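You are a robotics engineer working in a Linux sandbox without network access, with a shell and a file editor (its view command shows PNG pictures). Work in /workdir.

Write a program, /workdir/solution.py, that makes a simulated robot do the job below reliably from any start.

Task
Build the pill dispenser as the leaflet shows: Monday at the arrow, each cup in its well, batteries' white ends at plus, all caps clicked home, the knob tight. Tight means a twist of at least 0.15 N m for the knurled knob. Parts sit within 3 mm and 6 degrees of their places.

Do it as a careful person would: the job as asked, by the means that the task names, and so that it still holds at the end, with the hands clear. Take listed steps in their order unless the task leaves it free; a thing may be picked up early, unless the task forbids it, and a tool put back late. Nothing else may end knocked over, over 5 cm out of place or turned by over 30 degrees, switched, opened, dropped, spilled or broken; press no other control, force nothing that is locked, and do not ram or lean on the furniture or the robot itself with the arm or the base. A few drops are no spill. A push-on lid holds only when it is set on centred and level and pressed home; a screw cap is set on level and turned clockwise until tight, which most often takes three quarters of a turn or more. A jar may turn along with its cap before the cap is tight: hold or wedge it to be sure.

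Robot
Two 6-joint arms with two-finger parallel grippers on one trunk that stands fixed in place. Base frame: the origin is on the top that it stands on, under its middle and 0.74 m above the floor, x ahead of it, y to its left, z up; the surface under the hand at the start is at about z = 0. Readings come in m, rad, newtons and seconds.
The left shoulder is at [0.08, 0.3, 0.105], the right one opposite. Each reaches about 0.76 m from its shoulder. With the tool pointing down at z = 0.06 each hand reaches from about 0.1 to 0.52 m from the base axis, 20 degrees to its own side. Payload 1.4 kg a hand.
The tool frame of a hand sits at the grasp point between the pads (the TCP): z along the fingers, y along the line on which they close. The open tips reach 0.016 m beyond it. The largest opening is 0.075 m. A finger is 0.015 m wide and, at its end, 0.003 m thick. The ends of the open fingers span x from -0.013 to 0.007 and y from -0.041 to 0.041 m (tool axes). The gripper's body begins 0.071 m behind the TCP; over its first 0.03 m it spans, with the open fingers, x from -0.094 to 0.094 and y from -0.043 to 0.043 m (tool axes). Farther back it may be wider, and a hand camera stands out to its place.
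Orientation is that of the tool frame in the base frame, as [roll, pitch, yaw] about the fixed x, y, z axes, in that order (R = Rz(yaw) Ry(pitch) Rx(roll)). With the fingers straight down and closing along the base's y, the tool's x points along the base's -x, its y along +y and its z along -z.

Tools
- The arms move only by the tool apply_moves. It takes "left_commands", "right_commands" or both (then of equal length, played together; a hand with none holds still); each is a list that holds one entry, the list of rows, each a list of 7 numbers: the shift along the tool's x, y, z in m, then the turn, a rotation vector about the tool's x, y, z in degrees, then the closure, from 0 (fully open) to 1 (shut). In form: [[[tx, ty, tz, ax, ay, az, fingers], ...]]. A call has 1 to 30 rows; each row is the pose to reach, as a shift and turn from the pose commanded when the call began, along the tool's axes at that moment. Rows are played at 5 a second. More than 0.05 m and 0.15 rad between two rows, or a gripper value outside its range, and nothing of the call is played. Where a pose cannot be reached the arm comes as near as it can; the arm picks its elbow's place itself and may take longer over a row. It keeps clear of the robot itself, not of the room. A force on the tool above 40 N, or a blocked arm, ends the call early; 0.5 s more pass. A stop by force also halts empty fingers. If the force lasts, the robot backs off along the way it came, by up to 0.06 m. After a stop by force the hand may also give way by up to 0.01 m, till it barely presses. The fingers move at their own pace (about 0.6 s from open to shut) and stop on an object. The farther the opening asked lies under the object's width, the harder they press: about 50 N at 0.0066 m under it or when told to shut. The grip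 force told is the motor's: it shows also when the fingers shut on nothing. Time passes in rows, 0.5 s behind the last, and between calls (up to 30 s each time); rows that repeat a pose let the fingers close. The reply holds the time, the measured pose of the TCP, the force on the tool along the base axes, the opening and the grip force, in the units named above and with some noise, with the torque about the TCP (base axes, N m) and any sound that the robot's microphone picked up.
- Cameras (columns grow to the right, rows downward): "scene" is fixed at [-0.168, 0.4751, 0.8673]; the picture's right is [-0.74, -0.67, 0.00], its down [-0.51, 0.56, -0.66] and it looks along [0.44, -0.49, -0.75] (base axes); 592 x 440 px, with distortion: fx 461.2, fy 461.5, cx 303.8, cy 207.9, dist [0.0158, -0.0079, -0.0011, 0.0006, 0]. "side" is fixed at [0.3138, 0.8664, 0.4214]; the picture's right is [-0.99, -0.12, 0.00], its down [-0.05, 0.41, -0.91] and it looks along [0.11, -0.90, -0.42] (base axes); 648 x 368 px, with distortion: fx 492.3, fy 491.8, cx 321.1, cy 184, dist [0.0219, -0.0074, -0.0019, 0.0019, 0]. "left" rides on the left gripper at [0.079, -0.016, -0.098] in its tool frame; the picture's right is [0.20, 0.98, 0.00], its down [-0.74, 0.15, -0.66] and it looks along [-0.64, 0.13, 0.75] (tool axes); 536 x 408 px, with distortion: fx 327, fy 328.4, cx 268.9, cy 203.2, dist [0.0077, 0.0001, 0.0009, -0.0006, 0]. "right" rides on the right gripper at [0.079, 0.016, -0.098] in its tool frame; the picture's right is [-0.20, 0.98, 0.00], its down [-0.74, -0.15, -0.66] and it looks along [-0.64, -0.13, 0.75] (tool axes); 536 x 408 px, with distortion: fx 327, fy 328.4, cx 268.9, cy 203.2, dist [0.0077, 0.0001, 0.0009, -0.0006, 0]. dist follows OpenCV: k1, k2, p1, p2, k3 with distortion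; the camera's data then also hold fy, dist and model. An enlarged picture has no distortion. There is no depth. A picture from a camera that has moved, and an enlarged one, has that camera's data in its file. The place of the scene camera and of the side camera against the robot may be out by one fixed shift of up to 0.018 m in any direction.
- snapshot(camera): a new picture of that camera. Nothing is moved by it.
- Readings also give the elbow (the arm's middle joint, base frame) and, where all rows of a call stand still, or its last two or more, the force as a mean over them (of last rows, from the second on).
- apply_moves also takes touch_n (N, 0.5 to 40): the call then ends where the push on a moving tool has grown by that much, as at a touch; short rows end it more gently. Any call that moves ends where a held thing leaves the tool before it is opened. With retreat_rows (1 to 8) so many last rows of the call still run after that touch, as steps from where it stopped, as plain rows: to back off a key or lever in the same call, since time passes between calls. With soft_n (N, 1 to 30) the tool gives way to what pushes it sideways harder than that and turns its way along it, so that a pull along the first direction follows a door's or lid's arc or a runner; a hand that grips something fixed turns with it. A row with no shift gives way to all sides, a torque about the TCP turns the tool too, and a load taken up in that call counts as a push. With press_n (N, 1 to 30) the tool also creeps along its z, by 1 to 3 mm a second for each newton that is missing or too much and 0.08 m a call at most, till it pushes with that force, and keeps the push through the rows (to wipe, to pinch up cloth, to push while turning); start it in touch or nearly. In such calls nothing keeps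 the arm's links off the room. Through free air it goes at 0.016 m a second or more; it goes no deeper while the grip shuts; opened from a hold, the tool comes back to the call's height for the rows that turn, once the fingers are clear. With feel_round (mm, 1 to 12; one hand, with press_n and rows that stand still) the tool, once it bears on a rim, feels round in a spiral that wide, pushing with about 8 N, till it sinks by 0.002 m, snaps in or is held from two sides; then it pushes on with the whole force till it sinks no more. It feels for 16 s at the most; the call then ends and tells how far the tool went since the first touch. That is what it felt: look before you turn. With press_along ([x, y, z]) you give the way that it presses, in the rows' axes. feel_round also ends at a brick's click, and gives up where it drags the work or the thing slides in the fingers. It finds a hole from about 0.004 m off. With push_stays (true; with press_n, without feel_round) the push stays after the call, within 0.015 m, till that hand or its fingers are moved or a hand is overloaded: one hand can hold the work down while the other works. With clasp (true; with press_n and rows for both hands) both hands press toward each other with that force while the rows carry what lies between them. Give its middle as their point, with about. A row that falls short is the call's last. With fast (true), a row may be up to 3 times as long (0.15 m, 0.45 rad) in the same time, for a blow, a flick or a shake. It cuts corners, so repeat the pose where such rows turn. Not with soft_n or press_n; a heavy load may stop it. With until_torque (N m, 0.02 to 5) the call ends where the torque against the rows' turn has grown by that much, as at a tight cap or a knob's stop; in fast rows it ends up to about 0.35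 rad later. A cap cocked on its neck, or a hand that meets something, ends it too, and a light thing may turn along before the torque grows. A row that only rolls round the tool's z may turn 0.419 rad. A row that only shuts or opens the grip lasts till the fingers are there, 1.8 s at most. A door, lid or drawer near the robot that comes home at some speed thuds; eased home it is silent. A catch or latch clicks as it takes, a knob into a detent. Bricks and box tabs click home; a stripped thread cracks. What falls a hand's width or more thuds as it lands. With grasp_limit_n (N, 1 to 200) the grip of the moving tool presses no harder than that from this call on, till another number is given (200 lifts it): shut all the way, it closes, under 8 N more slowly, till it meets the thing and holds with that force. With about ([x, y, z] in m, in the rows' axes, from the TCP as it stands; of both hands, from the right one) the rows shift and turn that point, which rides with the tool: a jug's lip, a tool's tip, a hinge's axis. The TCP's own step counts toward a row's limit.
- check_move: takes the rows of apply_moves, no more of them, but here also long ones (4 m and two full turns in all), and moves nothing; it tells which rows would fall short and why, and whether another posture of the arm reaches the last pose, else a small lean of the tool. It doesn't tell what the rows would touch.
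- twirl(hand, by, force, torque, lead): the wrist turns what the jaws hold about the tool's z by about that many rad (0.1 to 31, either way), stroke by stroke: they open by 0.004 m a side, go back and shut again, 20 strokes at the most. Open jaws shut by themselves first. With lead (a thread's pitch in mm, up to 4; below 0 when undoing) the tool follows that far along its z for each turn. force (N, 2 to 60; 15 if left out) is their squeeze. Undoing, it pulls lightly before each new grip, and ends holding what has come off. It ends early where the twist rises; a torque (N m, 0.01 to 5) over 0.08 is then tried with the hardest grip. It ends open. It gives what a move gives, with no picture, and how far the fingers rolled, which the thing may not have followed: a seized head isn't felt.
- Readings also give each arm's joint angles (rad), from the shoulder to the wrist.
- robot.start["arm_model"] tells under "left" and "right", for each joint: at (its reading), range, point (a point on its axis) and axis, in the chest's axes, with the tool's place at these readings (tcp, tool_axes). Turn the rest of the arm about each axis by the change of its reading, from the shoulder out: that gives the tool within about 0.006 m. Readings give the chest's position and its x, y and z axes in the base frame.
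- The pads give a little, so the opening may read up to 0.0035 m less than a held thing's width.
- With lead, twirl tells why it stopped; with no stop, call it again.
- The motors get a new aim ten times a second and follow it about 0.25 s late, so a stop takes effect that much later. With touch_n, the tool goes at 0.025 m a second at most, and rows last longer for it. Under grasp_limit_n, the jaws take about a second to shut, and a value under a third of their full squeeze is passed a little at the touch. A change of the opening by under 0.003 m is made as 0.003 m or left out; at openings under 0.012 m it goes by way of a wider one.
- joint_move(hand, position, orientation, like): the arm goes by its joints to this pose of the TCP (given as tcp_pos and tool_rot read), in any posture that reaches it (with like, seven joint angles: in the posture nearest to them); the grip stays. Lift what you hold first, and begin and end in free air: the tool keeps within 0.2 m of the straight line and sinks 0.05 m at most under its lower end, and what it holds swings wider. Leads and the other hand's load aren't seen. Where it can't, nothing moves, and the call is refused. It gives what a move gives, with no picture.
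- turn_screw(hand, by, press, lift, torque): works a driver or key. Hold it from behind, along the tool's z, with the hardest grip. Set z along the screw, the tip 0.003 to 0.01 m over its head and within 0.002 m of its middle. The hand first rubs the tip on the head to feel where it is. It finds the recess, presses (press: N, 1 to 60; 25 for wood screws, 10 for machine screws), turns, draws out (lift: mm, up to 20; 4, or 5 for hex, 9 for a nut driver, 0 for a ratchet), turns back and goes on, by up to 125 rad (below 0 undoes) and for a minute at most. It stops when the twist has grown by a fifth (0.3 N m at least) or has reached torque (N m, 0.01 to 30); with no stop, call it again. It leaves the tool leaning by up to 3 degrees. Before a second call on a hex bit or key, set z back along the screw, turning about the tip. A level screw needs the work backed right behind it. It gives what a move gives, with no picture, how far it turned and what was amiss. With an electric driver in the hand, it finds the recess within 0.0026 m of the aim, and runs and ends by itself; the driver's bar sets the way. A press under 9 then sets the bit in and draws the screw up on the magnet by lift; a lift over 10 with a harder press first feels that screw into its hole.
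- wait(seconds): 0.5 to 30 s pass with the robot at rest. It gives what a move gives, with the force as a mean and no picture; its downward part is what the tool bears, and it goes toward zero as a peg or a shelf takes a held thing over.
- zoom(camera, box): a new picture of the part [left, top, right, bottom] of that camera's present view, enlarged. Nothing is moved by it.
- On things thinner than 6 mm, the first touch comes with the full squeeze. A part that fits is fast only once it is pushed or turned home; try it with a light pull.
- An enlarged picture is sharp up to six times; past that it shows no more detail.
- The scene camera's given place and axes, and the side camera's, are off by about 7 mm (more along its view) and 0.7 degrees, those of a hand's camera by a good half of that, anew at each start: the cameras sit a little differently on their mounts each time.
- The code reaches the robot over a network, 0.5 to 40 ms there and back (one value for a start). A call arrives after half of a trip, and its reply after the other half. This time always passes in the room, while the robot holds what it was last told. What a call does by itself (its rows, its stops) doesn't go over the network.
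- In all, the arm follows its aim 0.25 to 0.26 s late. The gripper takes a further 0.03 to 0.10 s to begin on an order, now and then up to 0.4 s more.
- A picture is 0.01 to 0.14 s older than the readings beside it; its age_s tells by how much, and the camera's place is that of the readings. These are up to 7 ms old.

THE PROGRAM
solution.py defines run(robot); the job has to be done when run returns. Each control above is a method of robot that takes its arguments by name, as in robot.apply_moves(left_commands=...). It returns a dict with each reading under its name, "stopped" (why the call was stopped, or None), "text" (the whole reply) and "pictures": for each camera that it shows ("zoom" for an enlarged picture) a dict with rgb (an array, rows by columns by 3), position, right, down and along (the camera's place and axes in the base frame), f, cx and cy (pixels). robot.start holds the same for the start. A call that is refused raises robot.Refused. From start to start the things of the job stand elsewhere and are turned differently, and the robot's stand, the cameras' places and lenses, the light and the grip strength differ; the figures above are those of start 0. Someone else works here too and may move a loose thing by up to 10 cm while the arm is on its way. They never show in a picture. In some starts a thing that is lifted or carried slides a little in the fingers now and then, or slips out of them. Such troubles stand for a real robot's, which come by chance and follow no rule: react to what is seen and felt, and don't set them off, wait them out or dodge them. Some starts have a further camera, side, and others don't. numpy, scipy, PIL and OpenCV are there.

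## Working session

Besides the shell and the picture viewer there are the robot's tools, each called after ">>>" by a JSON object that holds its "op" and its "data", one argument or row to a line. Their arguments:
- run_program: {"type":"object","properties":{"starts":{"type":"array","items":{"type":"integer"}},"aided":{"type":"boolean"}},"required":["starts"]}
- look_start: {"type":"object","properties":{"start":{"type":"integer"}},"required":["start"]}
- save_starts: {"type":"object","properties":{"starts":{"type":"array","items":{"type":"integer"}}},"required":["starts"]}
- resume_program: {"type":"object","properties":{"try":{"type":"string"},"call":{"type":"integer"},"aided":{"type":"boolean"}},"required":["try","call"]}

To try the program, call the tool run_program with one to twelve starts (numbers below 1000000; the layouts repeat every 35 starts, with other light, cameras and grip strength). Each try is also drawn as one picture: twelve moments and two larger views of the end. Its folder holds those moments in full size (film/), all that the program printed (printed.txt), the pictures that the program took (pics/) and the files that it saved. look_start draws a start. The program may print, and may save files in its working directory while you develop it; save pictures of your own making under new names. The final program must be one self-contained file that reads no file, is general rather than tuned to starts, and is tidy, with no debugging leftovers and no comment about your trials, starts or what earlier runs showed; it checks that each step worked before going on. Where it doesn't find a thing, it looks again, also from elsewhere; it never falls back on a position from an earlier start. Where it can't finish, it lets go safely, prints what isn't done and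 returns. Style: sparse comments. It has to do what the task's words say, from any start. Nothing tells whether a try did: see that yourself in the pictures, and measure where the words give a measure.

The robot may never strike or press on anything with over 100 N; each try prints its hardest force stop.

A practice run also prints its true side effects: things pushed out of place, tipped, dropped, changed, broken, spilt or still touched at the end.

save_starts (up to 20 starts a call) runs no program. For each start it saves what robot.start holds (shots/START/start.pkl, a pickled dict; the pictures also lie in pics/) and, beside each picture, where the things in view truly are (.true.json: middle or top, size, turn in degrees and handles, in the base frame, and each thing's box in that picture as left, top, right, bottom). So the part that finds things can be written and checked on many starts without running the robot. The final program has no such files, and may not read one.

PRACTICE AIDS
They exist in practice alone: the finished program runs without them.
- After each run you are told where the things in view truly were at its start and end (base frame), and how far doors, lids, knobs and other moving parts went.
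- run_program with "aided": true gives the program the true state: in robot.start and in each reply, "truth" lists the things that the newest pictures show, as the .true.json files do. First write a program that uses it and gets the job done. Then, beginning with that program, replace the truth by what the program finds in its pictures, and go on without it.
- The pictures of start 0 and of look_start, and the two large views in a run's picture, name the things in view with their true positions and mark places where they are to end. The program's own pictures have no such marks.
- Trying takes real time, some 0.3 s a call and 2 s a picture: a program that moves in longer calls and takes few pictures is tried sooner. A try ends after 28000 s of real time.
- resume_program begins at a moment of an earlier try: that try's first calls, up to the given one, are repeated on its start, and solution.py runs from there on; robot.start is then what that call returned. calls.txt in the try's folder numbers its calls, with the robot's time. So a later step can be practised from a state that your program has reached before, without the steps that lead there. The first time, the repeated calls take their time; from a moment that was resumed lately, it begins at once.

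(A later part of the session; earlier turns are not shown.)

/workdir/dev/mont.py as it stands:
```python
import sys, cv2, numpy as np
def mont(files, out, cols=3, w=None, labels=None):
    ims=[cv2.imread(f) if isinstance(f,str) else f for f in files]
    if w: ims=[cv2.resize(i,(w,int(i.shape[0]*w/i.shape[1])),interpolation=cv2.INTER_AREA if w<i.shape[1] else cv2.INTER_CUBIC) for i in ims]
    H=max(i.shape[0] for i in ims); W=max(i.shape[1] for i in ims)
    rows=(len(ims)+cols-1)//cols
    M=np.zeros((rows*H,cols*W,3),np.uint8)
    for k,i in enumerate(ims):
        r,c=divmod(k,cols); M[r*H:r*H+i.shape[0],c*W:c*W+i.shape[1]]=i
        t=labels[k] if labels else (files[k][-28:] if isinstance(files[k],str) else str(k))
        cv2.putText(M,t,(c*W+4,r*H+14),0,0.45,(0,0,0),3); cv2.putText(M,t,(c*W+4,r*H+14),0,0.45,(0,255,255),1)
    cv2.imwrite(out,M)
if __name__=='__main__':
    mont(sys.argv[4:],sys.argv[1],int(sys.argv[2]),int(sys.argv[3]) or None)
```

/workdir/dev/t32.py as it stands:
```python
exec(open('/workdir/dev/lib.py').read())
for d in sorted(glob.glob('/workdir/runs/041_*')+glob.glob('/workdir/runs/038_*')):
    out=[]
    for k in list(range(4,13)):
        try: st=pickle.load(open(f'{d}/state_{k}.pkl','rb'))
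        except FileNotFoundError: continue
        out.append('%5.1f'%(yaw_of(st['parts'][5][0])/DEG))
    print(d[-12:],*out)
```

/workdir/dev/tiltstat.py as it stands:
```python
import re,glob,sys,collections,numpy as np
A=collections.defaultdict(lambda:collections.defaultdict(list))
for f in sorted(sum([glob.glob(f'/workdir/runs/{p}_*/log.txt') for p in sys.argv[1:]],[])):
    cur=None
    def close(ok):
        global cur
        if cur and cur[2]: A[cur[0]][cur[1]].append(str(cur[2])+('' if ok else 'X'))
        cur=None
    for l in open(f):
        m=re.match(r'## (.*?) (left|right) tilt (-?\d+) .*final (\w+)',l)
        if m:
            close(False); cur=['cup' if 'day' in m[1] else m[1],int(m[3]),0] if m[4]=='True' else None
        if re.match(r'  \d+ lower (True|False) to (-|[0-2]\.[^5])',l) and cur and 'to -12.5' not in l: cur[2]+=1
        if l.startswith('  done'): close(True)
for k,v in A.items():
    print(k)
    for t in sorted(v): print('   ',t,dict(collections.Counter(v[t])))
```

>>> {"op": "run_program", "data": {
  "starts": [164,165,166,167,168,169,170,171,172,173,174,149]
}}

```text
start 164: the program ran to its end; ended at 1138 s after 1707 calls; force stops 0; side effects: none; picture: runs/042_start164/film.png
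truly, at the start (base frame, m): dispenser base middle [0.36, -0.18, 0.05], turned -90.0 degrees; monday dose cup middle [0.278, -0.426, 0.016], turned 95.0 degrees; wednesday dose cup middle [0.341, -0.437, 0.016], turned 107.0 degrees; thursday dose cup middle [0.334, -0.367, 0.016], turned -72.0 degrees; friday dose cup middle [0.243, -0.37, 0.016], turned -1.0 degrees; saturday dose cup middle [0.332, -0.525, 0.016], turned -103.0 degrees; sunday dose cup middle [0.387, -0.314, 0.016], turned 7.0 degrees; cup wheel middle [0.415, 0.045, 0.015], turned -50.0 degrees; dispenser cover middle [0.503, -0.544, 0.029], turned -12.0 degrees; cover washer middle [0.456, -0.347, 0.013], turned -62.0 degrees; dispenser battery middle [0.236, 0.09, 0.007], turned -86.0 degrees; dispenser battery middle [0.087, 0.054, 0.007], turned -41.0 degrees; battery hatch middle [0.088, -0.158, 0.011], turned -19.0 degrees; alarm lens middle [0.162, -0.009, 0.012], turned 93.0 degrees; window lid middle [0.273, 0.289, 0.012], turned 116.0 degrees; knurled knob middle [0.572, 0.163, 0.01], turned 147.0 degrees
truly, at the end (base frame, m): dispenser base middle [0.36, -0.18, 0.05], turned -90.0 degrees; monday dose cup middle [0.345, -0.179, 0.05], turned 53.0 degrees; tuesday dose cup middle [0.365, -0.223, 0.05], turned -173.0 degrees; wednesday dose cup middle [0.411, -0.234, 0.05], turned 155.0 degrees; thursday dose cup middle [0.45, -0.205, 0.05], turned -66.0 degrees; friday dose cup middle [0.45, -0.157, 0.05], turned 67.0 degrees; saturday dose cup middle [0.414, -0.125, 0.05], turned -25.0 degrees; sunday dose cup middle [0.367, -0.135, 0.05], turned 106.0 degrees; cup wheel middle [0.4, -0.18, 0.045], turned -91.0 degrees; dispenser cover middle [0.393, -0.18, 0.057], turned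 -90.0 degrees; dispenser battery middle [0.279, -0.145, 0.037], turned -90.0 degrees; dispenser battery middle [0.25, -0.145, 0.037], turned -90.0 degrees; battery hatch middle [0.264, -0.145, 0.038], turned -90.0 degrees; alarm lens middle [0.278, -0.23, 0.04], turned 43.0 degrees; window lid middle [0.344, -0.181, 0.082], turned 0.0 degrees; knurled knob middle [0.4, -0.18, 0.098], turned 60.0 degrees

start 165: the program ran to its end; ended at 1216 s after 1872 calls; force stops 0; side effects: none; picture: runs/042_start165/film.png
truly, at the start (base frame, m): dispenser base middle [0.36, 0.12, 0.05], turned -90.0 degrees; monday dose cup middle [0.32, -0.052, 0.016], turned 12.0 degrees; tuesday dose cup middle [0.279, -0.128, 0.016], turned -127.0 degrees; wednesday dose cup middle [0.232, -0.204, 0.016], turned 94.0 degrees; thursday dose cup middle [0.404, -0.012, 0.016], turned 157.0 degrees; friday dose cup middle [0.117, -0.013, 0.016], turned -99.0 degrees; saturday dose cup middle [0.355, -0.198, 0.016], turned -59.0 degrees; sunday dose cup middle [0.347, -0.001, 0.016], turned -6.0 degrees; cup wheel middle [0.393, 0.343, 0.015], turned -52.0 degrees; dispenser cover middle [0.527, -0.224, 0.029], turned 22.0 degrees; cover washer middle [0.472, -0.027, 0.013], turned -77.0 degrees; dispenser battery middle [0.124, 0.099, 0.007], turned 163.0 degrees; dispenser battery middle [0.136, 0.15, 0.007], turned 166.0 degrees; battery hatch middle [0.169, 0.269, 0.011], turned -67.0 degrees; alarm lens middle [0.133, 0.39, 0.012], turned -127.0 degrees; window lid middle [0.441, 0.562, 0.012], turned -34.0 degrees
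truly, at the end (base frame, m): dispenser base middle [0.36, 0.12, 0.05], turned -90.0 degrees; monday dose cup middle [0.344, 0.121, 0.05], turned 103.0 degrees; tuesday dose cup middle [0.365, 0.078, 0.05], turned -46.0 degrees; wednesday dose cup middle [0.412, 0.067, 0.05], turned 32.0 degrees; thursday dose cup middle [0.45, 0.096, 0.05], turned -172.0 degrees; friday dose cup middle [0.45, 0.145, 0.05], turned -19.0 degrees; saturday dose cup middle [0.413, 0.174, 0.05], turned -16.0 degrees; sunday dose cup middle [0.366, 0.164, 0.05], turned 84.0 degrees; cup wheel middle [0.399, 0.121, 0.045], turned -90.0 degrees; dispenser cover middle [0.393, 0.12, 0.057], turned -90.0 degrees; cover washer middle [0.399, 0.12, 0.087], turned -81.0 degrees; dispenser battery middle [0.278, 0.156, 0.037], turned -90.0 degrees; dispenser battery middle [0.249, 0.156, 0.037], turned -90.0 degrees; battery hatch middle [0.263, 0.156, 0.038], turned -90.0 degrees; alarm lens middle [0.278, 0.07, 0.04], turned 94.0 degrees; window lid middle [0.344, 0.12, 0.082], turned -90.0 degrees

start 166: the program ran to its end; ended at 1280 s after 1706 calls; force stops 0; side effects: none; picture: runs/042_start166/film.png
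truly, at the start (base frame, m): dispenser base middle [0.36, -0.18, 0.05], turned -90.0 degrees; monday dose cup middle [0.339, -0.406, 0.016], turned -113.0 degrees; tuesday dose cup middle [0.165, -0.392, 0.016], turned -15.0 degrees; wednesday dose cup middle [0.207, -0.501, 0.016], turned 158.0 degrees; thursday dose cup middle [0.361, -0.326, 0.016], turned -121.0 degrees; friday dose cup middle [0.264, -0.46, 0.016], turned 148.0 degrees; saturday dose cup middle [0.267, -0.562, 0.016], turned 161.0 degrees; sunday dose cup middle [0.249, -0.333, 0.016], turned -96.0 degrees; cup wheel middle [0.415, 0.045, 0.015], turned -50.0 degrees; dispenser cover middle [0.482, -0.542, 0.029], turned 167.0 degrees; cover washer middle [0.43, -0.319, 0.013], turned -76.0 degrees; dispenser battery middle [0.366, 0.303, 0.007], turned -5.0 degrees; dispenser battery middle [0.11, -0.011, 0.007], turned -82.0 degrees; battery hatch middle [0.086, 0.13, 0.011], turned 159.0 degrees; alarm lens middle [0.585, 0.159, 0.012], turned -49.0 degrees; window lid middle [0.162, 0.19, 0.012], turned 180.0 degrees
truly, at the end (base frame, m): dispenser base middle [0.312, -0.144, 0.05], turned -89.0 degrees; monday dose cup middle [0.297, -0.143, 0.05], turned -5.0 degrees; tuesday dose cup middle [0.316, -0.187, 0.05], turned -56.0 degrees; wednesday dose cup middle [0.363, -0.198, 0.05], turned -132.0 degrees; thursday dose cup middle [0.401, -0.168, 0.05], turned -92.0 degrees; friday dose cup middle [0.401, -0.121, 0.05], turned -173.0 degrees; saturday dose cup middle [0.364, -0.09, 0.05], turned -90.0 degrees; sunday dose cup middle [0.318, -0.101, 0.05], turned -26.0 degrees; cup wheel middle [0.352, -0.144, 0.045], turned -91.0 degrees; dispenser cover middle [0.345, -0.144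, 0.057], turned -89.0 degrees; dispenser battery middle [0.23, -0.109, 0.037], turned -89.0 degrees; dispenser battery middle [0.201, -0.109, 0.037], turned -90.0 degrees; battery hatch middle [0.216, -0.109, 0.038], turned -89.0 degrees; alarm lens middle [0.231, -0.195, 0.04], turned -59.0 degrees; window lid middle [0.296, -0.145, 0.082], turned 92.0 degrees; knurled knob middle [0.352, -0.144, 0.098], turned 149.0 degrees

start 167: the program ran to its end; ended at 1122 s after 1656 calls; force stops 0; side effects: none; picture: runs/042_start167/film.png
truly, at the start (base frame, m): dispenser base middle [0.342, 0.021, 0.05], turned -89.0 degrees; monday dose cup middle [0.302, -0.2, 0.016], turned 75.0 degrees; tuesday dose cup middle [0.143, -0.137, 0.016], turned -142.0 degrees; wednesday dose cup middle [0.281, -0.274, 0.016], turned -63.0 degrees; thursday dose cup middle [0.369, -0.116, 0.016], turned 55.0 degrees; friday dose cup middle [0.144, -0.228, 0.016], turned 72.0 degrees; saturday dose cup middle [0.224, -0.363, 0.016], turned 38.0 degrees; sunday dose cup middle [0.307, -0.122, 0.016], turned -93.0 degrees; cup wheel middle [0.412, 0.261, 0.015], turned -43.0 degrees; dispenser cover middle [0.543, -0.355, 0.029], turned 41.0 degrees; cover washer middle [0.478, -0.147, 0.013], turned -99.0 degrees; dispenser battery middle [0.128, 0.044, 0.007], turned -12.0 degrees; dispenser battery middle [0.322, 0.454, 0.007], turned -91.0 degrees; battery hatch middle [0.236, 0.27, 0.011], turned -122.0 degrees; alarm lens middle [0.277, 0.501, 0.012], turned 136.0 degrees; window lid middle [0.179, 0.377, 0.012], turned 151.0 degrees
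truly, at the end (base frame, m): dispenser base middle [0.343, 0.023, 0.05], turned -88.0 degrees; monday dose cup middle [0.327, 0.022, 0.05], turned 78.0 degrees; tuesday dose cup middle [0.35, -0.02, 0.05], turned -105.0 degrees; wednesday dose cup middle [0.397, -0.029, 0.05], turned -76.0 degrees; thursday dose cup middle [0.434, 0.003, 0.05], turned 24.0 degrees; friday dose cup middle [0.431, 0.051, 0.05], turned 14.0 degrees; saturday dose cup middle [0.393, 0.08, 0.05], turned -161.0 degrees; sunday dose cup middle [0.346, 0.066, 0.05], turned -120.0 degrees; cup wheel middle [0.382, 0.024, 0.045], turned -88.0 degrees; dispenser cover middle [0.376, 0.024, 0.057], turned -89.0 degrees; dispenser battery middle [0.26, 0.057, 0.037], turned -89.0 degrees; battery hatch middle [0.246, 0.056, 0.038], turned 92.0 degrees; alarm lens middle [0.262, -0.029, 0.04], turned 67.0 degrees; window lid middle [0.327, 0.023, 0.082], turned 92.0 degrees; knurled knob middle [0.383, 0.024, 0.098], turned -138.0 degrees; new walker wheel middle [0.255, 0.62, 0.017], turned -90.0 degrees

start 168: the program ran to its end; ended at 1028 s after 1582 calls; force stops 0; side effects: none; picture: runs/042_start168/film.png
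truly, at the start (base frame, m): dispenser base middle [0.358, 0.116, 0.05], turned -91.0 degrees; monday dose cup middle [0.231, -0.115, 0.016], turned 14.0 degrees; tuesday dose cup middle [0.168, -0.003, 0.016], turned -179.0 degrees; wednesday dose cup middle [0.062, -0.09, 0.016], turned 15.0 degrees; thursday dose cup middle [0.311, -0.061, 0.016], turned -103.0 degrees; friday dose cup middle [0.127, -0.098, 0.016], turned -162.0 degrees; saturday dose cup middle [0.117, -0.171, 0.016], turned 1.0 degrees; sunday dose cup middle [0.242, -0.033, 0.016], turned -97.0 degrees; cup wheel middle [0.415, 0.345, 0.015], turned -50.0 degrees; dispenser cover middle [0.388, -0.247, 0.029], turned 100.0 degrees; cover washer middle [0.464, -0.057, 0.013], turned -96.0 degrees; dispenser battery middle [0.283, 0.536, 0.007], turned 121.0 degrees; dispenser battery middle [0.228, 0.364, 0.007], turned -89.0 degrees; battery hatch middle [0.073, 0.126, 0.011], turned -61.0 degrees; alarm lens middle [0.429, 0.518, 0.012], turned -120.0 degrees; window lid middle [0.512, 0.546, 0.012], turned -123.0 degrees
truly, at the end (base frame, m): dispenser base middle [0.358, 0.116, 0.05], turned -91.0 degrees; monday dose cup middle [0.342, 0.117, 0.05], turned 52.0 degrees; tuesday dose cup middle [0.361, 0.073, 0.05], turned -170.0 degrees; wednesday dose cup middle [0.408, 0.06, 0.05], turned 2.0 degrees; thursday dose cup middle [0.447, 0.09, 0.05], turned -76.0 degrees; friday dose cup middle [0.449, 0.138, 0.05], turned -92.0 degrees; saturday dose cup middle [0.411, 0.169, 0.05], turned 131.0 degrees; sunday dose cup middle [0.365, 0.16, 0.05], turned -38.0 degrees; cup wheel middle [0.397, 0.115, 0.045], turned -92.0 degrees; dispenser cover middle [0.392, 0.115, 0.057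], turned -90.0 degrees; cover washer middle [0.398, 0.116, 0.087], turned -97.0 degrees; dispenser battery middle [0.276, 0.153, 0.037], turned -91.0 degrees; dispenser battery middle [0.247, 0.153, 0.037], turned -90.0 degrees; battery hatch middle [0.262, 0.153, 0.038], turned -91.0 degrees; alarm lens middle [0.275, 0.067, 0.04], turned 169.0 degrees; window lid middle [0.342, 0.116, 0.082], turned 180.0 degrees

start 169: the program ran to its end; ended at 1306 s after 1909 calls; force stops 0; side effects: none; picture: runs/042_start169/film.png
truly, at the start (base frame, m): dispenser base middle [0.374, -0.081, 0.05], turned 90.0 degrees; monday dose cup middle [0.32, -0.322, 0.016], turned -94.0 degrees; tuesday dose cup middle [0.111, -0.124, 0.016], turned 146.0 degrees; wednesday dose cup middle [0.243, -0.389, 0.016], turned -63.0 degrees; thursday dose cup middle [0.357, -0.218, 0.016], turned -95.0 degrees; friday dose cup middle [0.132, -0.203, 0.016], turned -80.0 degrees; saturday dose cup middle [0.358, -0.504, 0.016], turned 21.0 degrees; sunday dose cup middle [0.282, -0.216, 0.016], turned -81.0 degrees; cup wheel middle [0.415, 0.145, 0.015], turned -50.0 degrees; dispenser cover middle [0.518, -0.448, 0.029], turned -111.0 degrees; cover washer middle [0.451, -0.243, 0.013], turned -71.0 degrees; dispenser battery middle [0.285, 0.352, 0.007], turned -152.0 degrees; dispenser battery middle [0.19, 0.054, 0.007], turned 143.0 degrees; battery hatch middle [0.136, 0.151, 0.011], turned -115.0 degrees; alarm lens middle [0.234, 0.144, 0.012], turned 6.0 degrees; window lid middle [0.448, 0.311, 0.012], turned 89.0 degrees
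truly, at the end (base frame, m): dispenser base middle [0.373, -0.08, 0.05], turned 89.0 degrees; monday dose cup middle [0.389, -0.08, 0.05], turned -76.0 degrees; tuesday dose cup middle [0.368, -0.037, 0.05], turned -164.0 degrees; wednesday dose cup middle [0.322, -0.026, 0.05], turned 27.0 degrees; thursday dose cup middle [0.284, -0.055, 0.05], turned 5.0 degrees; friday dose cup middle [0.284, -0.104, 0.05], turned 70.0 degrees; saturday dose cup middle [0.321, -0.133, 0.05], turned 17.0 degrees; sunday dose cup middle [0.368, -0.123, 0.05], turned -96.0 degrees; cup wheel middle [0.334, -0.08, 0.045], turned 90.0 degrees; dispenser cover middle [0.341, -0.08, 0.057], turned 89.0 degrees; cover washer middle [0.334, -0.08, 0.087], turned -45.0 degrees; dispenser battery middle [0.455, -0.117, 0.037], turned 90.0 degrees; dispenser battery middle [0.484, -0.118, 0.037], turned 90.0 degrees; battery hatch middle [0.469, -0.117, 0.038], turned -91.0 degrees; alarm lens middle [0.456, -0.031, 0.04], turned -15.0 degrees; window lid middle [0.39, -0.081, 0.082], turned -92.0 degrees

start 170: the program ran to its end; ended at 1092 s after 1741 calls; force stops 0; side effects: none; picture: runs/042_start170/film.png
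truly, at the start (base frame, m): dispenser base middle [0.36, -0.18, 0.05], turned -90.0 degrees; monday dose cup middle [0.33, -0.407, 0.016], turned -68.0 degrees; tuesday dose cup middle [0.173, -0.224, 0.016], turned 78.0 degrees; thursday dose cup middle [0.359, -0.337, 0.016], turned -82.0 degrees; friday dose cup middle [0.26, -0.402, 0.016], turned 1.0 degrees; saturday dose cup middle [0.353, -0.551, 0.016], turned -9.0 degrees; sunday dose cup middle [0.222, -0.322, 0.016], turned -80.0 degrees; cup wheel middle [0.368, 0.056, 0.015], turned -46.0 degrees; dispenser cover middle [0.509, -0.553, 0.029], turned -62.0 degrees; cover washer middle [0.464, -0.318, 0.013], turned -81.0 degrees; dispenser battery middle [0.1, -0.131, 0.007], turned 13.0 degrees; dispenser battery middle [0.108, -0.036, 0.007], turned 131.0 degrees; battery hatch middle [0.522, 0.246, 0.011], turned 63.0 degrees; alarm lens middle [0.169, -0.053, 0.012], turned 106.0 degrees; window lid middle [0.24, 0.241, 0.012], turned 169.0 degrees; knurled knob middle [0.36, 0.226, 0.01], turned 168.0 degrees
truly, at the end (base frame, m): dispenser base middle [0.36, -0.18, 0.05], turned -90.0 degrees; monday dose cup middle [0.345, -0.18, 0.05], turned 52.0 degrees; tuesday dose cup middle [0.366, -0.223, 0.05], turned 98.0 degrees; wednesday dose cup middle [0.413, -0.234, 0.05], turned -113.0 degrees; thursday dose cup middle [0.451, -0.203, 0.05], turned -3.0 degrees; friday dose cup middle [0.45, -0.155, 0.05], turned 52.0 degrees; saturday dose cup middle [0.412, -0.126, 0.05], turned 32.0 degrees; sunday dose cup middle [0.365, -0.137, 0.05], turned -1.0 degrees; cup wheel middle [0.4, -0.18, 0.045], turned -90.0 degrees; dispenser cover middle [0.393, -0.18, 0.057], turned -91.0 degrees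; cover washer middle [0.4, -0.18, 0.087], turned -178.0 degrees; dispenser battery middle [0.25, -0.144, 0.037], turned -90.0 degrees; dispenser battery middle [0.279, -0.144, 0.037], turned -90.0 degrees; battery hatch middle [0.264, -0.144, 0.038], turned -90.0 degrees; alarm lens middle [0.278, -0.23, 0.04], turned 46.0 degrees; window lid middle [0.344, -0.18, 0.082], turned 179.0 degrees

start 171: the program ran to its end; ended at 1202 s after 1742 calls; force stops 0; side effects: none; picture: runs/042_start171/film.png
truly, at the start (base frame, m): dispenser base middle [0.36, 0.018, 0.05], turned -97.0 degrees; monday dose cup middle [0.234, -0.179, 0.016], turned 33.0 degrees; tuesday dose cup middle [0.291, -0.209, 0.016], turned -84.0 degrees; wednesday dose cup middle [0.237, -0.382, 0.016], turned 35.0 degrees; thursday dose cup middle [0.399, -0.126, 0.016], turned -74.0 degrees; friday dose cup middle [0.262, -0.312, 0.016], turned -136.0 degrees; saturday dose cup middle [0.345, -0.38, 0.016], turned 101.0 degrees; sunday dose cup middle [0.294, -0.141, 0.016], turned 109.0 degrees; cup wheel middle [0.328, 0.259, 0.015], turned 92.0 degrees; dispenser cover middle [0.548, -0.299, 0.029], turned -109.0 degrees; cover washer middle [0.481, -0.129, 0.013], turned -93.0 degrees; dispenser battery middle [0.338, 0.464, 0.007], turned 54.0 degrees; dispenser battery middle [0.177, 0.038, 0.007], turned -55.0 degrees; battery hatch middle [0.143, 0.173, 0.011], turned 17.0 degrees; window lid middle [0.526, 0.395, 0.012], turned -150.0 degrees; knurled knob middle [0.385, 0.387, 0.01], turned 58.0 degrees
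truly, at the end (base frame, m): dispenser base middle [0.361, 0.019, 0.05], turned -97.0 degrees; monday dose cup middle [0.346, 0.02, 0.05], turned 96.0 degrees; tuesday dose cup middle [0.362, -0.024, 0.05], turned 11.0 degrees; wednesday dose cup middle [0.408, -0.039, 0.05], turned 49.0 degrees; thursday dose cup middle [0.449, -0.013, 0.05], turned -112.0 degrees; friday dose cup middle [0.452, 0.034, 0.05], turned -174.0 degrees; saturday dose cup middle [0.418, 0.068, 0.05], turned -105.0 degrees; sunday dose cup middle [0.37, 0.061, 0.05], turned 105.0 degrees; cup wheel middle [0.401, 0.015, 0.045], turned -95.0 degrees; dispenser cover middle [0.395, 0.015, 0.057], turned -97.0 degrees; cover washer middle [0.4, 0.015, 0.087], turned -71.0 degrees; dispenser battery middle [0.255, 0.068, 0.037], turned -97.0 degrees; dispenser battery middle [0.284, 0.064, 0.037], turned -97.0 degrees; battery hatch middle [0.27, 0.066, 0.038], turned -97.0 degrees; alarm lens middle [0.274, -0.021, 0.04], turned 90.0 degrees; window lid middle [0.345, 0.021, 0.082], turned 173.0 degrees

start 172: the program ran to its end; ended at 1134 s after 1754 calls; force stops 0; side effects: none; picture: runs/042_start172/film.png
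truly, at the start (base frame, m): dispenser base middle [0.36, 0.02, 0.05], turned -90.0 degrees; monday dose cup middle [0.226, -0.182, 0.016], turned -88.0 degrees; tuesday dose cup middle [0.306, -0.203, 0.016], turned -55.0 degrees; wednesday dose cup middle [0.236, -0.3, 0.016], turned 137.0 degrees; thursday dose cup middle [0.382, -0.128, 0.016], turned 66.0 degrees; friday dose cup middle [0.186, -0.121, 0.016], turned 54.0 degrees; saturday dose cup middle [0.293, -0.257, 0.016], turned 78.0 degrees; sunday dose cup middle [0.195, -0.059, 0.016], turned -100.0 degrees; cup wheel middle [0.404, 0.272, 0.015], turned 84.0 degrees; dispenser cover middle [0.527, -0.343, 0.029], turned -11.0 degrees; cover washer middle [0.451, -0.149, 0.013], turned -112.0 degrees; dispenser battery middle [0.097, -0.019, 0.007], turned 73.0 degrees; dispenser battery middle [0.148, 0.16, 0.007], turned 154.0 degrees; battery hatch middle [0.399, 0.431, 0.011], turned 163.0 degrees; alarm lens middle [0.478, 0.48, 0.012], turned 56.0 degrees; window lid middle [0.225, 0.345, 0.012], turned -31.0 degrees
truly, at the end (base frame, m): dispenser base middle [0.36, 0.02, 0.05], turned -90.0 degrees; monday dose cup middle [0.345, 0.02, 0.05], turned -48.0 degrees; tuesday dose cup middle [0.367, -0.022, 0.05], turned -95.0 degrees; wednesday dose cup middle [0.414, -0.032, 0.05], turned 128.0 degrees; thursday dose cup middle [0.452, -0.002, 0.05], turned 75.0 degrees; friday dose cup middle [0.451, 0.046, 0.05], turned 74.0 degrees; saturday dose cup middle [0.412, 0.076, 0.05], turned 39.0 degrees; sunday dose cup middle [0.365, 0.064, 0.05], turned -149.0 degrees; cup wheel middle [0.401, 0.021, 0.045], turned -89.0 degrees; dispenser cover middle [0.394, 0.021, 0.057], turned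 -89.0 degrees; cover washer middle [0.4, 0.021, 0.087], turned -89.0 degrees; dispenser battery middle [0.25, 0.056, 0.037], turned -90.0 degrees; battery hatch middle [0.264, 0.056, 0.038], turned 91.0 degrees; alarm lens middle [0.279, -0.03, 0.04], turned 28.0 degrees; window lid middle [0.344, 0.02, 0.082], turned -89.0 degrees; knurled knob middle [0.4, 0.021, 0.098], turned 160.0 degrees

start 173: the program ran to its end; ended at 1230 s after 1753 calls; force stops 0; side effects: none; picture: runs/042_start173/film.png
truly, at the start (base frame, m): dispenser base middle [0.373, -0.272, 0.05], turned -91.0 degrees; monday dose cup middle [0.214, -0.523, 0.016], turned -80.0 degrees; tuesday dose cup middle [0.142, -0.336, 0.016], turned 167.0 degrees; wednesday dose cup middle [0.029, -0.463, 0.016], turned 33.0 degrees; thursday dose cup middle [0.281, -0.466, 0.016], turned -65.0 degrees; friday dose cup middle [0.299, -0.545, 0.016], turned 177.0 degrees; saturday dose cup middle [0.189, -0.601, 0.016], turned -52.0 degrees; sunday dose cup middle [0.324, -0.409, 0.016], turned -20.0 degrees; cup wheel middle [0.38, -0.064, 0.015], turned -179.0 degrees; dispenser cover middle [0.488, -0.629, 0.029], turned -46.0 degrees; cover washer middle [0.453, -0.418, 0.013], turned -121.0 degrees; dispenser battery middle [0.181, -0.26, 0.007], turned 78.0 degrees; dispenser battery middle [0.108, 0.052, 0.007], turned -116.0 degrees; battery hatch middle [0.162, -0.113, 0.011], turned -127.0 degrees; alarm lens middle [0.179, 0.152, 0.012], turned -64.0 degrees; window lid middle [0.498, 0.169, 0.012], turned -100.0 degrees
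truly, at the end (base frame, m): dispenser base middle [0.372, -0.272, 0.05], turned -91.0 degrees; monday dose cup middle [0.356, -0.273, 0.05], turned 20.0 degrees; tuesday dose cup middle [0.377, -0.316, 0.05], turned 127.0 degrees; wednesday dose cup middle [0.424, -0.327, 0.05], turned 83.0 degrees; thursday dose cup middle [0.463, -0.297, 0.05], turned 2.0 degrees; friday dose cup middle [0.463, -0.248, 0.05], turned -124.0 degrees; saturday dose cup middle [0.425, -0.218, 0.05], turned 28.0 degrees; sunday dose cup middle [0.378, -0.23, 0.05], turned -11.0 degrees; cup wheel middle [0.412, -0.273, 0.045], turned -90.0 degrees; dispenser cover middle [0.406, -0.272, 0.057], turned -90.0 degrees; cover washer middle [0.412, -0.273, 0.087], turned -111.0 degrees; dispenser battery middle [0.262, -0.235, 0.037], turned -90.0 degrees; dispenser battery middle [0.291, -0.236, 0.037], turned -91.0 degrees; battery hatch middle [0.277, -0.235, 0.038], turned -90.0 degrees; alarm lens middle [0.29, -0.321, 0.04], turned -135.0 degrees; window lid middle [0.356, -0.272, 0.082], turned -179.0 degrees

start 174: the program ran to its end; ended at 1111 s after 1806 calls; force stops 0; side effects: none; picture: runs/042_start174/film.png
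truly, at the start (base frame, m): dispenser base middle [0.366, 0.095, 0.05], turned -95.0 degrees; monday dose cup middle [0.3, -0.133, 0.016], turned -26.0 degrees; tuesday dose cup middle [0.221, -0.205, 0.016], turned 110.0 degrees; wednesday dose cup middle [0.365, -0.271, 0.016], turned 161.0 degrees; thursday dose cup middle [0.381, -0.078, 0.016], turned -105.0 degrees; friday dose cup middle [0.257, -0.042, 0.016], turned 99.0 degrees; saturday dose cup middle [0.285, -0.236, 0.016], turned -87.0 degrees; sunday dose cup middle [0.319, -0.057, 0.016], turned 18.0 degrees; cup wheel middle [0.364, 0.312, 0.015], turned -83.0 degrees; dispenser cover middle [0.531, -0.267, 0.029], turned 121.0 degrees; cover washer middle [0.466, -0.059, 0.013], turned -111.0 degrees; dispenser battery middle [0.219, 0.451, 0.007], turned -143.0 degrees; dispenser battery middle [0.236, 0.545, 0.007], turned 137.0 degrees; battery hatch middle [0.163, -0.025, 0.011], turned 64.0 degrees; alarm lens middle [0.201, 0.35, 0.012], turned 160.0 degrees; window lid middle [0.541, 0.442, 0.012], turned 5.0 degrees
truly, at the end (base frame, m): dispenser base middle [0.366, 0.095, 0.05], turned -94.0 degrees; monday dose cup middle [0.351, 0.095, 0.05], turned 1.0 degrees; tuesday dose cup middle [0.37, 0.051, 0.05], turned -151.0 degrees; wednesday dose cup middle [0.415, 0.037, 0.05], turned 126.0 degrees; thursday dose cup middle [0.456, 0.064, 0.05], turned -62.0 degrees; friday dose cup middle [0.459, 0.113, 0.05], turned 153.0 degrees; saturday dose cup middle [0.423, 0.146, 0.05], turned -11.0 degrees; sunday dose cup middle [0.375, 0.137, 0.05], turned 65.0 degrees; cup wheel middle [0.406, 0.092, 0.045], turned -94.0 degrees; dispenser cover middle [0.4, 0.092, 0.057], turned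 -94.0 degrees; cover washer middle [0.407, 0.092, 0.087], turned -95.0 degrees; dispenser battery middle [0.287, 0.137, 0.037], turned -94.0 degrees; dispenser battery middle [0.258, 0.139, 0.037], turned -94.0 degrees; battery hatch middle [0.273, 0.138, 0.038], turned 86.0 degrees; alarm lens middle [0.281, 0.051, 0.04], turned 46.0 degrees; window lid middle [0.351, 0.096, 0.082], turned -3.0 degrees

start 149: the program ran to its end; ended at 1229 s after 1919 calls; force stops 0; side effects: none; picture: runs/042_start149/film.png
truly, at the start (base frame, m): dispenser base middle [0.36, -0.08, 0.05], turned -90.0 degrees; monday dose cup middle [0.356, -0.3, 0.016], turned 87.0 degrees; tuesday dose cup middle [0.172, -0.216, 0.016], turned 26.0 degrees; wednesday dose cup middle [0.231, -0.332, 0.016], turned -100.0 degrees; thursday dose cup middle [0.385, -0.236, 0.016], turned -119.0 degrees; friday dose cup middle [0.178, -0.279, 0.016], turned -142.0 degrees; saturday dose cup middle [0.201, -0.402, 0.016], turned 92.0 degrees; sunday dose cup middle [0.301, -0.261, 0.016], turned -84.0 degrees; cup wheel middle [0.415, 0.145, 0.015], turned -50.0 degrees; dispenser cover middle [0.494, -0.408, 0.029], turned 11.0 degrees; cover washer middle [0.456, -0.222, 0.013], turned -67.0 degrees; dispenser battery middle [0.127, -0.185, 0.007], turned 86.0 degrees; dispenser battery middle [0.265, 0.209, 0.007], turned 87.0 degrees; battery hatch middle [0.025, 0.141, 0.011], turned 89.0 degrees; alarm lens middle [0.355, 0.353, 0.012], turned -156.0 degrees; window lid middle [0.137, 0.039, 0.012], turned 168.0 degrees
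truly, at the end (base frame, m): dispenser base middle [0.361, -0.079, 0.05], turned -90.0 degrees; monday dose cup middle [0.346, -0.081, 0.05], turned -142.0 degrees; tuesday dose cup middle [0.367, -0.123, 0.05], turned -83.0 degrees; wednesday dose cup middle [0.415, -0.133, 0.05], turned -28.0 degrees; thursday dose cup middle [0.452, -0.101, 0.05], turned -79.0 degrees; friday dose cup middle [0.45, -0.053, 0.05], turned -171.0 degrees; saturday dose cup middle [0.411, -0.025, 0.05], turned -147.0 degrees; sunday dose cup middle [0.365, -0.037, 0.05], turned -52.0 degrees; cup wheel middle [0.401, -0.079, 0.045], turned -88.0 degrees; dispenser cover middle [0.394, -0.079, 0.057], turned -90.0 degrees; dispenser battery middle [0.279, -0.044, 0.037], turned -90.0 degrees; dispenser battery middle [0.25, -0.044, 0.037], turned -90.0 degrees; battery hatch middle [0.264, -0.044, 0.038], turned -90.0 degrees; alarm lens middle [0.279, -0.13, 0.04], turned 44.0 degrees; window lid middle [0.344, -0.079, 0.082], turned 90.0 degrees; knurled knob middle [0.401, -0.079, 0.098], turned 91.0 degrees
```

```bash
cd /workdir; cat dev/why.sh; for d in runs/042_*; do echo "=== $d"; cat $d/printed.txt | head -5; grep -E '^!!|GAVE|INJECT|turn_wheel|makeshift|swing|END|CRASH' $d/log.txt | cut -c1-200; echo "clicks: $(grep -ci 'click' $d/log.txt)"; grep stroke $d/log.txt | tail -2 | cut -c1-160; done
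```

```text
#!/bin/bash
# usage: why.sh RUNPREFIX
for d in /workdir/runs/$1_*; do echo "=== $(basename $d) $(grep -c '^== state' $d/log.txt) states"; grep "^!!" $d/log.txt | sed 's/persist>//; s/fit_in>//; s/ call [0-9]*//; s/>g>/>/g' | uniq -c | cut -c1-170; grep -A30 "^Traceback" $d/log.txt | grep -v "^ *\^\|^$" | tail -1 | cut -c1-150; done
=== runs/042_start149
## makeshift battery hatch right [  1.9  -1.3  22.3 |  6.9 10.0   0.0] yaw -1 (np.float64(0.075), 0.064) shunned 0 call 419
!! Trouble('something is in the way') persist>fit_in>set_in>fetch>take_anyhow>grasp>approach call 429
## makeshift battery hatch left [  0.0   0.0  22.0 |  0.0  0.0   0.0] yaw 180 (np.float64(0.075), 0.064) shunned 1 call 484
END real 3068 cpu 135
clicks: 0
  stroke 1827 13 [ -0.0  -3.7   8.2 | -1.2 -0.2  13.1] 0.0 [0.06, 0.16, -0.07] True
  stroke 1836 13 [ -3.7  -3.3  -3.4 | -0.5 -0.1  86.9] 0.0 [-0.2, -0.11, -0.1] True
=== runs/042_start164
!! Trouble('something is in the way') persist>fit_in>set_in>fetch>grasp>approach call 333
## makeshift battery hatch left [ 25.4  -0.0  22.1 |  0.0 28.0   0.0] yaw 180 (np.float64(0.075), 0.064) shunned 0 call 340
INJECT twist 4
  turn_wheel 3.0 -> -0.4 calls 633 637  
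END real 2844 cpu 143
clicks: 0
  stroke 1544 24 [ -1.5  -0.3   1.1 |  0.1  0.5  41.1] 0.0 [-0.03, -0.02, -0.04] True
  stroke 1553 24 [  2.5  -6.2  -1.1 | -0.4 -0.5 153.1] 0.0 [-0.02, 0.14, -0.18] True
=== runs/042_start165
!! Trouble('something is in the way') persist>fit_in>set_in>fetch>grasp>approach call 344
## makeshift battery hatch left [ 24.0   0.0  22.4 |  0.0 20.0   0.0] yaw 0 (np.float64(0.075), 0.064) shunned 1 call 442
!! Trouble("the hand doesn't get to its place") persist>fit_in>set_in>insert>insert>centre call 813
  turn_wheel -1.6 -> -1.1 calls 1314 1318  
!! NoWay('out of reach') persist>fit_in>set_in>fetch>grasp>approach>lower>glide>follow>follow call 1591
END real 3045 cpu 144
clicks: 0
  stroke 1783 24 [ -5.2  -2.5  -0.3 | -0.6 -0.1 108.5] 0.0 [-0.01, -0.03, -0.04] True
  stroke 1792 24 [ -4.6  -7.8  -0.9 | -0.1  0.6 164.0] 0.0 [-0.06, 0.04, -0.12] True
=== runs/042_start166
INJECT twist -4
  turn_wheel -3.1 -> -1.4 calls 655 659  
END real 3117 cpu 157
clicks: 0
  stroke 1609 12 [ -1.7   1.0   0.1 | -0.1  0.4  39.8] 0.0 [0.03, 0.04, -0.12] True
  stroke 1618 12 [ -4.1  -2.0   1.0 | -0.5  0.5  81.4] 0.0 [-0.01, -0.05, -0.03] True
=== runs/042_start167
  turn_wheel -1.6 -> 0.0 calls 840 844  
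  turn_wheel 1.7 -> 0.9 calls 923 927  
  turn_wheel 2.4 -> -0.1 calls 1003 1011  
END real 2836 cpu 117
clicks: 0
  stroke 1561 20 [ -4.6  -0.1   0.2 | -0.6 -0.2  92.2] 0.0 [0.02, -0.08, -0.13] True
  stroke 1570 20 [ -6.8  -4.2  -1.9 |  0.1  0.5 133.8] 0.0 [0.1, 0.17, -0.11] True
=== runs/042_start168
INJECT twist 3.5
  turn_wheel 3.0 -> 1.5 calls 566 570  
  turn_wheel -2.3 -> -1.5 calls 872 884  
  turn_wheel -2.0 -> -1.8 calls 956 968  
END real 2775 cpu 113
clicks: 0
  stroke 1489 24 [ -2.0   1.7   1.2 | -0.4  0.5  37.5] 0.0 [0.1, 0.15, -0.06] True
  stroke 1498 24 [ -4.1  -4.5   0.3 | -0.6  0.1 159.4] 0.0 [0.2, 0.16, -0.1] True
=== runs/042_start169
!! Lost('the cup wheel is not where it was') persist>fit_in>set_in>fetch>rise>glide>follow>follow>play call 685
  turn_wheel 2.2 -> 2.7 calls 1060 1072  
  turn_wheel 2.5 -> 0.4 calls 1144 1148  
END real 3203 cpu 139
clicks: 0
  stroke 1822 15 [ -1.5  -1.1   1.2 | -0.7 -0.2  38.2] 0.0 [0.11, -0.04, -0.04] True
  stroke 1831 15 [ -5.2  -1.9  -1.8 | -0.1  0.5 100.1] 0.0 [-0.25, -0.06, -0.08] True
=== runs/042_start170
INJECT twist -3.5
  turn_wheel -3.1 -> 0.7 calls 622 626  
!! Trouble('something is in the way') persist>fit_in>set_in>insert>insert>approach call 1257
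!! NoWay('out of reach') persist>fit_in>set_in>insert>insert>above call 1262
!! NoWay('out of reach') persist>fit_in>set_in>insert>insert>above call 1263
END real 2812 cpu 112
clicks: 0
  stroke 1652 24 [ -3.0   2.0  -1.2 |  0.6  0.9  33.9] 0.0 [0.09, 0.05, -0.09] True
  stroke 1661 24 [  3.4  -3.4  -0.1 | -0.2  0.4 162.2] 0.0 [0.0, 0.07, -0.08] True
=== runs/042_start171
!! Lost('the battery is not where it was') persist>fit_in>set_in>fetch>grasp>sight_part call 226
!! Trouble("the hand doesn't get to its place") persist>fit_in>set_in>insert>insert>centre call 825
  turn_wheel 2.0 -> 2.2 calls 1199 1211  
END real 3061 cpu 131
clicks: 0
  stroke 1653 18 [ -3.0  -1.3  -3.0 | -0.1 -0.1 102.3] 0.0 [0.14, -0.03, -0.06] True
  stroke 1662 18 [ -4.9  -3.8   3.4 |  0.1  0.9 123.4] 0.0 [0.12, 0.08, -0.08] True
=== runs/042_start172
!! Lost('the alarm lens is not where it was') persist>fit_in>set_in>fetch>grasp>sight_part call 325
END real 2863 cpu 112
clicks: 0
  stroke 1665 20 [ -5.0  -0.4   1.9 | -0.1 -0.2  79.6] 0.0 [0.07, 0.0, -0.1] True
  stroke 1674 20 [ -5.9  -6.9   1.7 | -0.6  0.9 132.9] 0.0 [-0.11, -0.03, -0.1] True
=== runs/042_start173
!! Trouble('the base is not seen well enough') persist>survey>calibrate call 53
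  turn_wheel -1.5 -> -1.3 calls 859 863  
END real 2904 cpu 147
clicks: 0
  stroke 1596 23 [ -2.6  -7.5   0.8 | -0.6 -0.7 109.0] 0.0 [-0.1, -0.18, -0.1] True
  stroke 1605 23 [  1.6  -9.7  -0.8 | -0.9  0.3 155.9] 0.0 [0.13, 0.15, -0.02] True
=== runs/042_start174
END real 2923 cpu 106
clicks: 0
  stroke 1583 19 [ -4.2  -3.9  -0.1 | -0.7 -0.2 106.7] 0.0 [0.06, -0.01, -0.04] True
  stroke 1592 19 [ -4.6  -6.0   1.3 | -0.6  0.2 127.6] 0.0 [0.08, 0.12, -0.14] True
```

```bash
cd /workdir; sed -i "s#041_\*')+glob.glob('/workdir/runs/038_\*')#042_*')#" dev/t32.py; python dev/t32.py; python dev/tiltstat.py runs/042_* 2>&1 | tail -30
```

```text
042_start149   0.0   0.3  -0.1   0.2  -0.3   0.1   0.4   0.9   0.9
042_start164   0.0  -0.4  -0.8  -0.8  -1.0  -1.4  -1.4  -0.7  -0.7
042_start165   0.0   1.4   0.7   0.1  -1.4  -1.1  -1.3  -1.1  -1.1
042_start166   0.0  -1.4  -0.8  -1.2  -1.4  -1.1  -0.6  -0.6  -0.6
042_start167   0.0   0.5   0.2  -0.6   0.0   0.9  -0.1   1.4   1.4
042_start168   0.0   1.5   1.3   0.8   0.4  -1.5  -1.8  -1.1  -1.1
042_start169   0.0   0.6  -0.0  -0.0   2.7   0.4   0.9   0.8   0.8
042_start170   0.0   0.7   1.3   1.1   1.3   1.3   1.2   1.0   1.0
042_start171   0.0   0.1  -0.6  -0.4  -1.2  -0.6  -0.1   2.2   2.2
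042_start172   0.0  -0.5  -0.6   0.5   0.3   0.5  -0.7   0.5   0.5
042_start173   0.0  -1.2  -0.7  -1.3  -1.1  -1.3  -1.3  -0.8  -0.8
042_start174   0.0   1.3  -0.5  -0.6  -0.6  -1.2  -1.5   0.8   0.8
```

View /workdir/runs/042_start174/film.png

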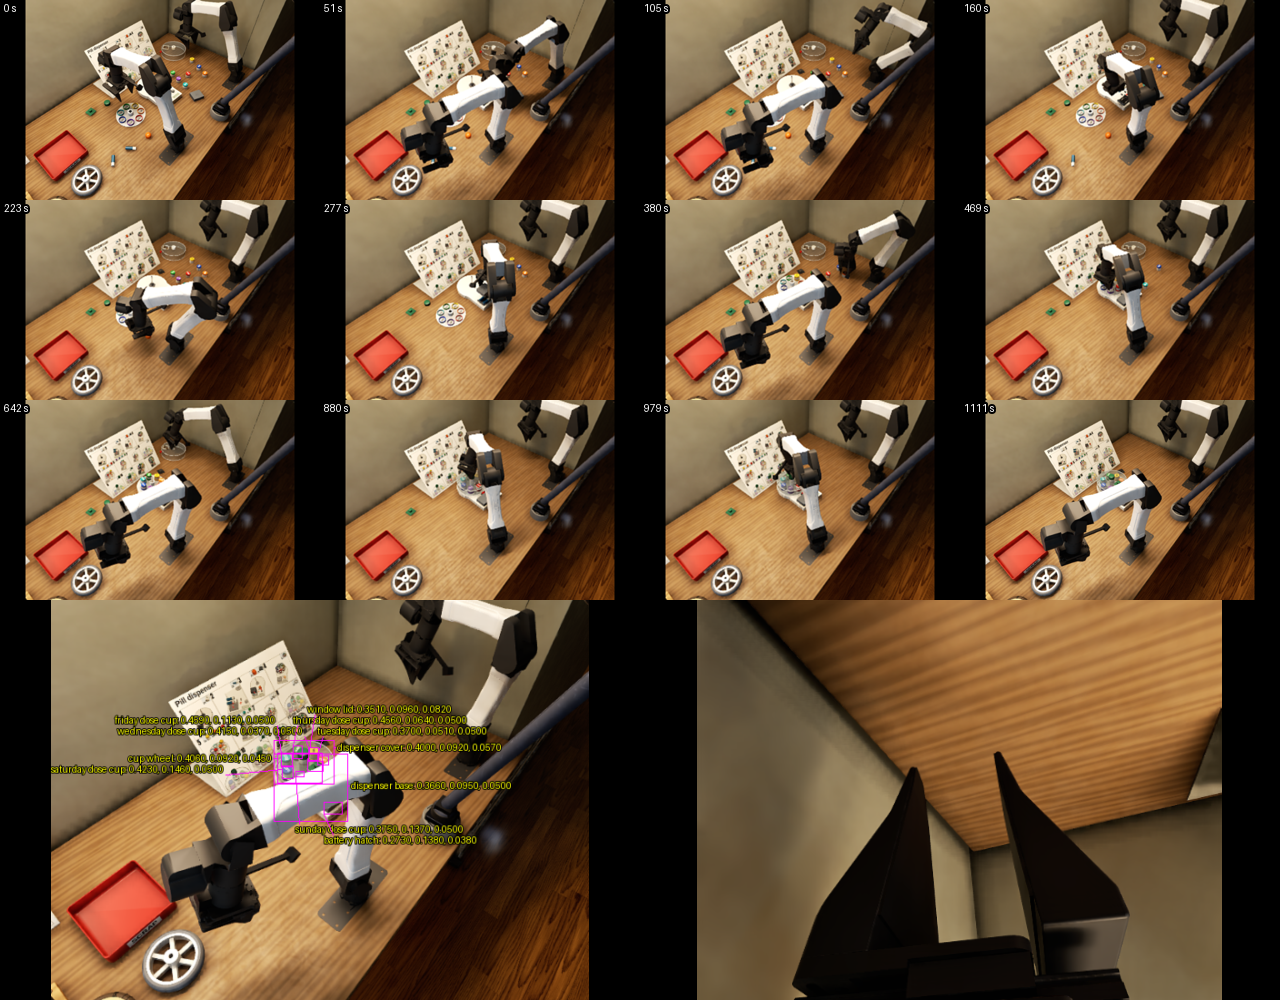

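```bash
cd /workdir; ls runs/042_start174 | head -80 | tr '\n' ' '; echo; ls runs/042_start174/pics | wc -l; ls v | grep -i -E 'leaf|bay|batt' ; grep -n '^##\|== state' runs/042_start174/log.txt | head -20
```

```text
calls.txt film film.png fit_098a_battery.jpg fit_1001a_Thursdaycup.jpg fit_1015a_Thursdaycup.jpg fit_1022a_cupwheel.jpg fit_1022a_held.jpg fit_1022a_heldloose.jpg fit_1022b_cupwheel.jpg fit_1034a_cupwheel.jpg fit_1034a_held.jpg fit_1034a_heldloose.jpg fit_1034b_cupwheel.jpg fit_1048a_cupwheel.jpg fit_1048a_held.jpg fit_1048a_heldloose.jpg fit_1048b_cupwheel.jpg fit_1062a_cupwheel.jpg fit_1062a_held.jpg fit_1062a_heldloose.jpg fit_1062b_cupwheel.jpg fit_1082a_cupwheel.jpg fit_1082a_held.jpg fit_1082a_heldloose.jpg fit_1082b_cupwheel.jpg fit_1096a_cupwheel.jpg fit_1096a_held.jpg fit_1096a_heldloose.jpg fit_1096b_cupwheel.jpg fit_109a_battery.jpg fit_1102a_Thursdaycup.jpg fit_1109a_cover.jpg fit_1115a_cover.jpg fit_1124a_cover.jpg fit_1138a_cover.jpg fit_1144a_held.jpg fit_1144a_heldloose.jpg fit_1178a_cover.jpg fit_1184a_cover.jpg fit_1193a_cover.jpg fit_1205a_cover.jpg fit_1211a_base.jpg fit_1211a_held.jpg fit_1211a_heldloose.jpg fit_121a_battery.jpg fit_1222a_base.jpg fit_1222a_held.jpg fit_1222a_heldloose.jpg fit_1265a_base.jpg fit_1265a_held.jpg fit_1265a_heldloose.jpg fit_1271a_cover.jpg fit_1275a_base.jpg fit_1275a_cover.jpg fit_1284a_washer.jpg fit_1284a_washerstand.jpg fit_128a_base.jpg fit_128a_held.jpg fit_128a_heldloose.jpg fit_128b_base.jpg fit_1297a_washer.jpg fit_1297a_washerstand.jpg fit_1311a_washer.jpg fit_1318a_base.jpg fit_1318a_held.jpg fit_1318a_heldloose.jpg fit_1318b_base.jpg fit_1328a_base.jpg fit_1328a_held.jpg fit_1328a_heldloose.jpg fit_1328b_base.jpg fit_1348a_base.jpg fit_1348a_held.jpg fit_1348a_heldloose.jpg fit_1348b_base.jpg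 fit_1354a_washer.jpg fit_1363a_knob.jpg fit_1374a_knob.jpg fit_1386a_knob.jpg 
406
32:== state survey call 92 t 143
33:## battery left tilt -10 shunned 0 final True call 94 t 143 real 331 cpu 52
57:== state 0 call 163 t 177
58:## battery left tilt 6 shunned 0 final True call 165 t 177 real 410 cpu 54
82:== state 1 call 235 t 215
83:## alarm lens left tilt 6 shunned 0 final True call 237 t 215 real 509 cpu 56
108:== state 2 call 320 t 260
109:## battery hatch left tilt 6 shunned 0 final True call 322 t 260 real 608 cpu 58
135:== state 3 call 401 t 298
136:## cup wheel left tilt 20 shunned 0 final True call 403 t 298 real 706 cpu 61
160:== state 4 call 480 t 334
161:## Wednesday cup right tilt 20 shunned 0 final True call 485 t 339 real 797 cpu 64
185:== state 5 call 553 t 371
186:## Tuesday cup right tilt 20 shunned 0 final True call 555 t 371 real 876 cpu 66
210:== state 6 call 627 t 405
211:## Monday cup left tilt 20 shunned 0 final True call 632 t 409 real 959 cpu 68
236:== state 7 call 700 t 443
237:## Sunday cup left tilt 12 shunned 0 final True call 702 t 443 real 1044 cpu 70
261:== state 8 call 780 t 477
262:## Saturday cup right tilt 0 shunned 0 final False call 785 t 482 real 1141 cpu 73
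```

```bash
cd /workdir; ls runs/042_start174/pics | grep png | sed -n 1,60p | tr '\n' ' '; ls v | tr '\n' ' ' | cut -c1-1500
```

```text
000_left.png 000_right.png 000_scene.png 000_side.png 001_zoom.png 008_zoom.png 013_zoom.png 018_zoom.png 023_zoom.png 027_zoom.png 032_zoom.png 036_zoom.png 044_zoom.png 049_zoom.png 053_zoom.png 058_zoom.png 063_zoom.png 067_zoom.png 073_zoom.png 081_zoom.png 089_zoom.png 097_zoom.png 1002_zoom.png 1003_zoom.png 1018_zoom.png 1019_zoom.png 101_zoom.png 1025_zoom.png 1032_zoom.png 1041_zoom.png 1055_zoom.png 1061_zoom.png 1062_zoom.png 106_zoom.png 1073_zoom.png 1074_zoom.png 1087_zoom.png 1088_zoom.png 1101_zoom.png 1102_zoom.png 1122_zoom.png 1123_zoom.png 112_zoom.png 1136_zoom.png 1137_zoom.png 1143_zoom.png 1150_zoom.png 1156_zoom.png 1165_zoom.png 1180_zoom.png 1186_zoom.png 1220_zoom.png 1227_zoom.png 1236_zoom.png 123_zoom.png 1248_zoom.png 1254_zoom.png 1265_zoom.png 1309_zoom.png 1315_zoom.png a.jpg a.png b.jpg b.png m1.png m2.png m3.png 
```

```bash
cd /workdir; ls runs/042_start174/fit_2[0-3]*_base.jpg runs/042_start174/fit_3[5-9]*base.jpg; ls runs/042_start174/pics/ | grep -E '^(2[0-9][0-9])_zoom.png' | tr '\n' ' '; python dev/mont.py v/a.jpg 3 520 $(ls runs/042_start174/pics/0[0-6][0-9]_zoom.png | sed -n 2,7p) $(ls runs/042_start174/pics/2[0-9][0-9]_zoom.png | sed -n 1,9p)
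```

```text
runs/042_start174/fit_200a_base.jpg
runs/042_start174/fit_200b_base.jpg
runs/042_start174/fit_212a_base.jpg
runs/042_start174/fit_212b_base.jpg
runs/042_start174/fit_226a_base.jpg
runs/042_start174/fit_226b_base.jpg
runs/042_start174/fit_356a_base.jpg
runs/042_start174/fit_356b_base.jpg
runs/042_start174/fit_368a_base.jpg
runs/042_start174/fit_368b_base.jpg
runs/042_start174/fit_388a_base.jpg
runs/042_start174/fit_388b_base.jpg
211_zoom.png 218_zoom.png 219_zoom.png 231_zoom.png 232_zoom.png 245_zoom.png 246_zoom.png 262_zoom.png 274_zoom.png 288_zoom.png 295_zoom.png 296_zoom.png 
```

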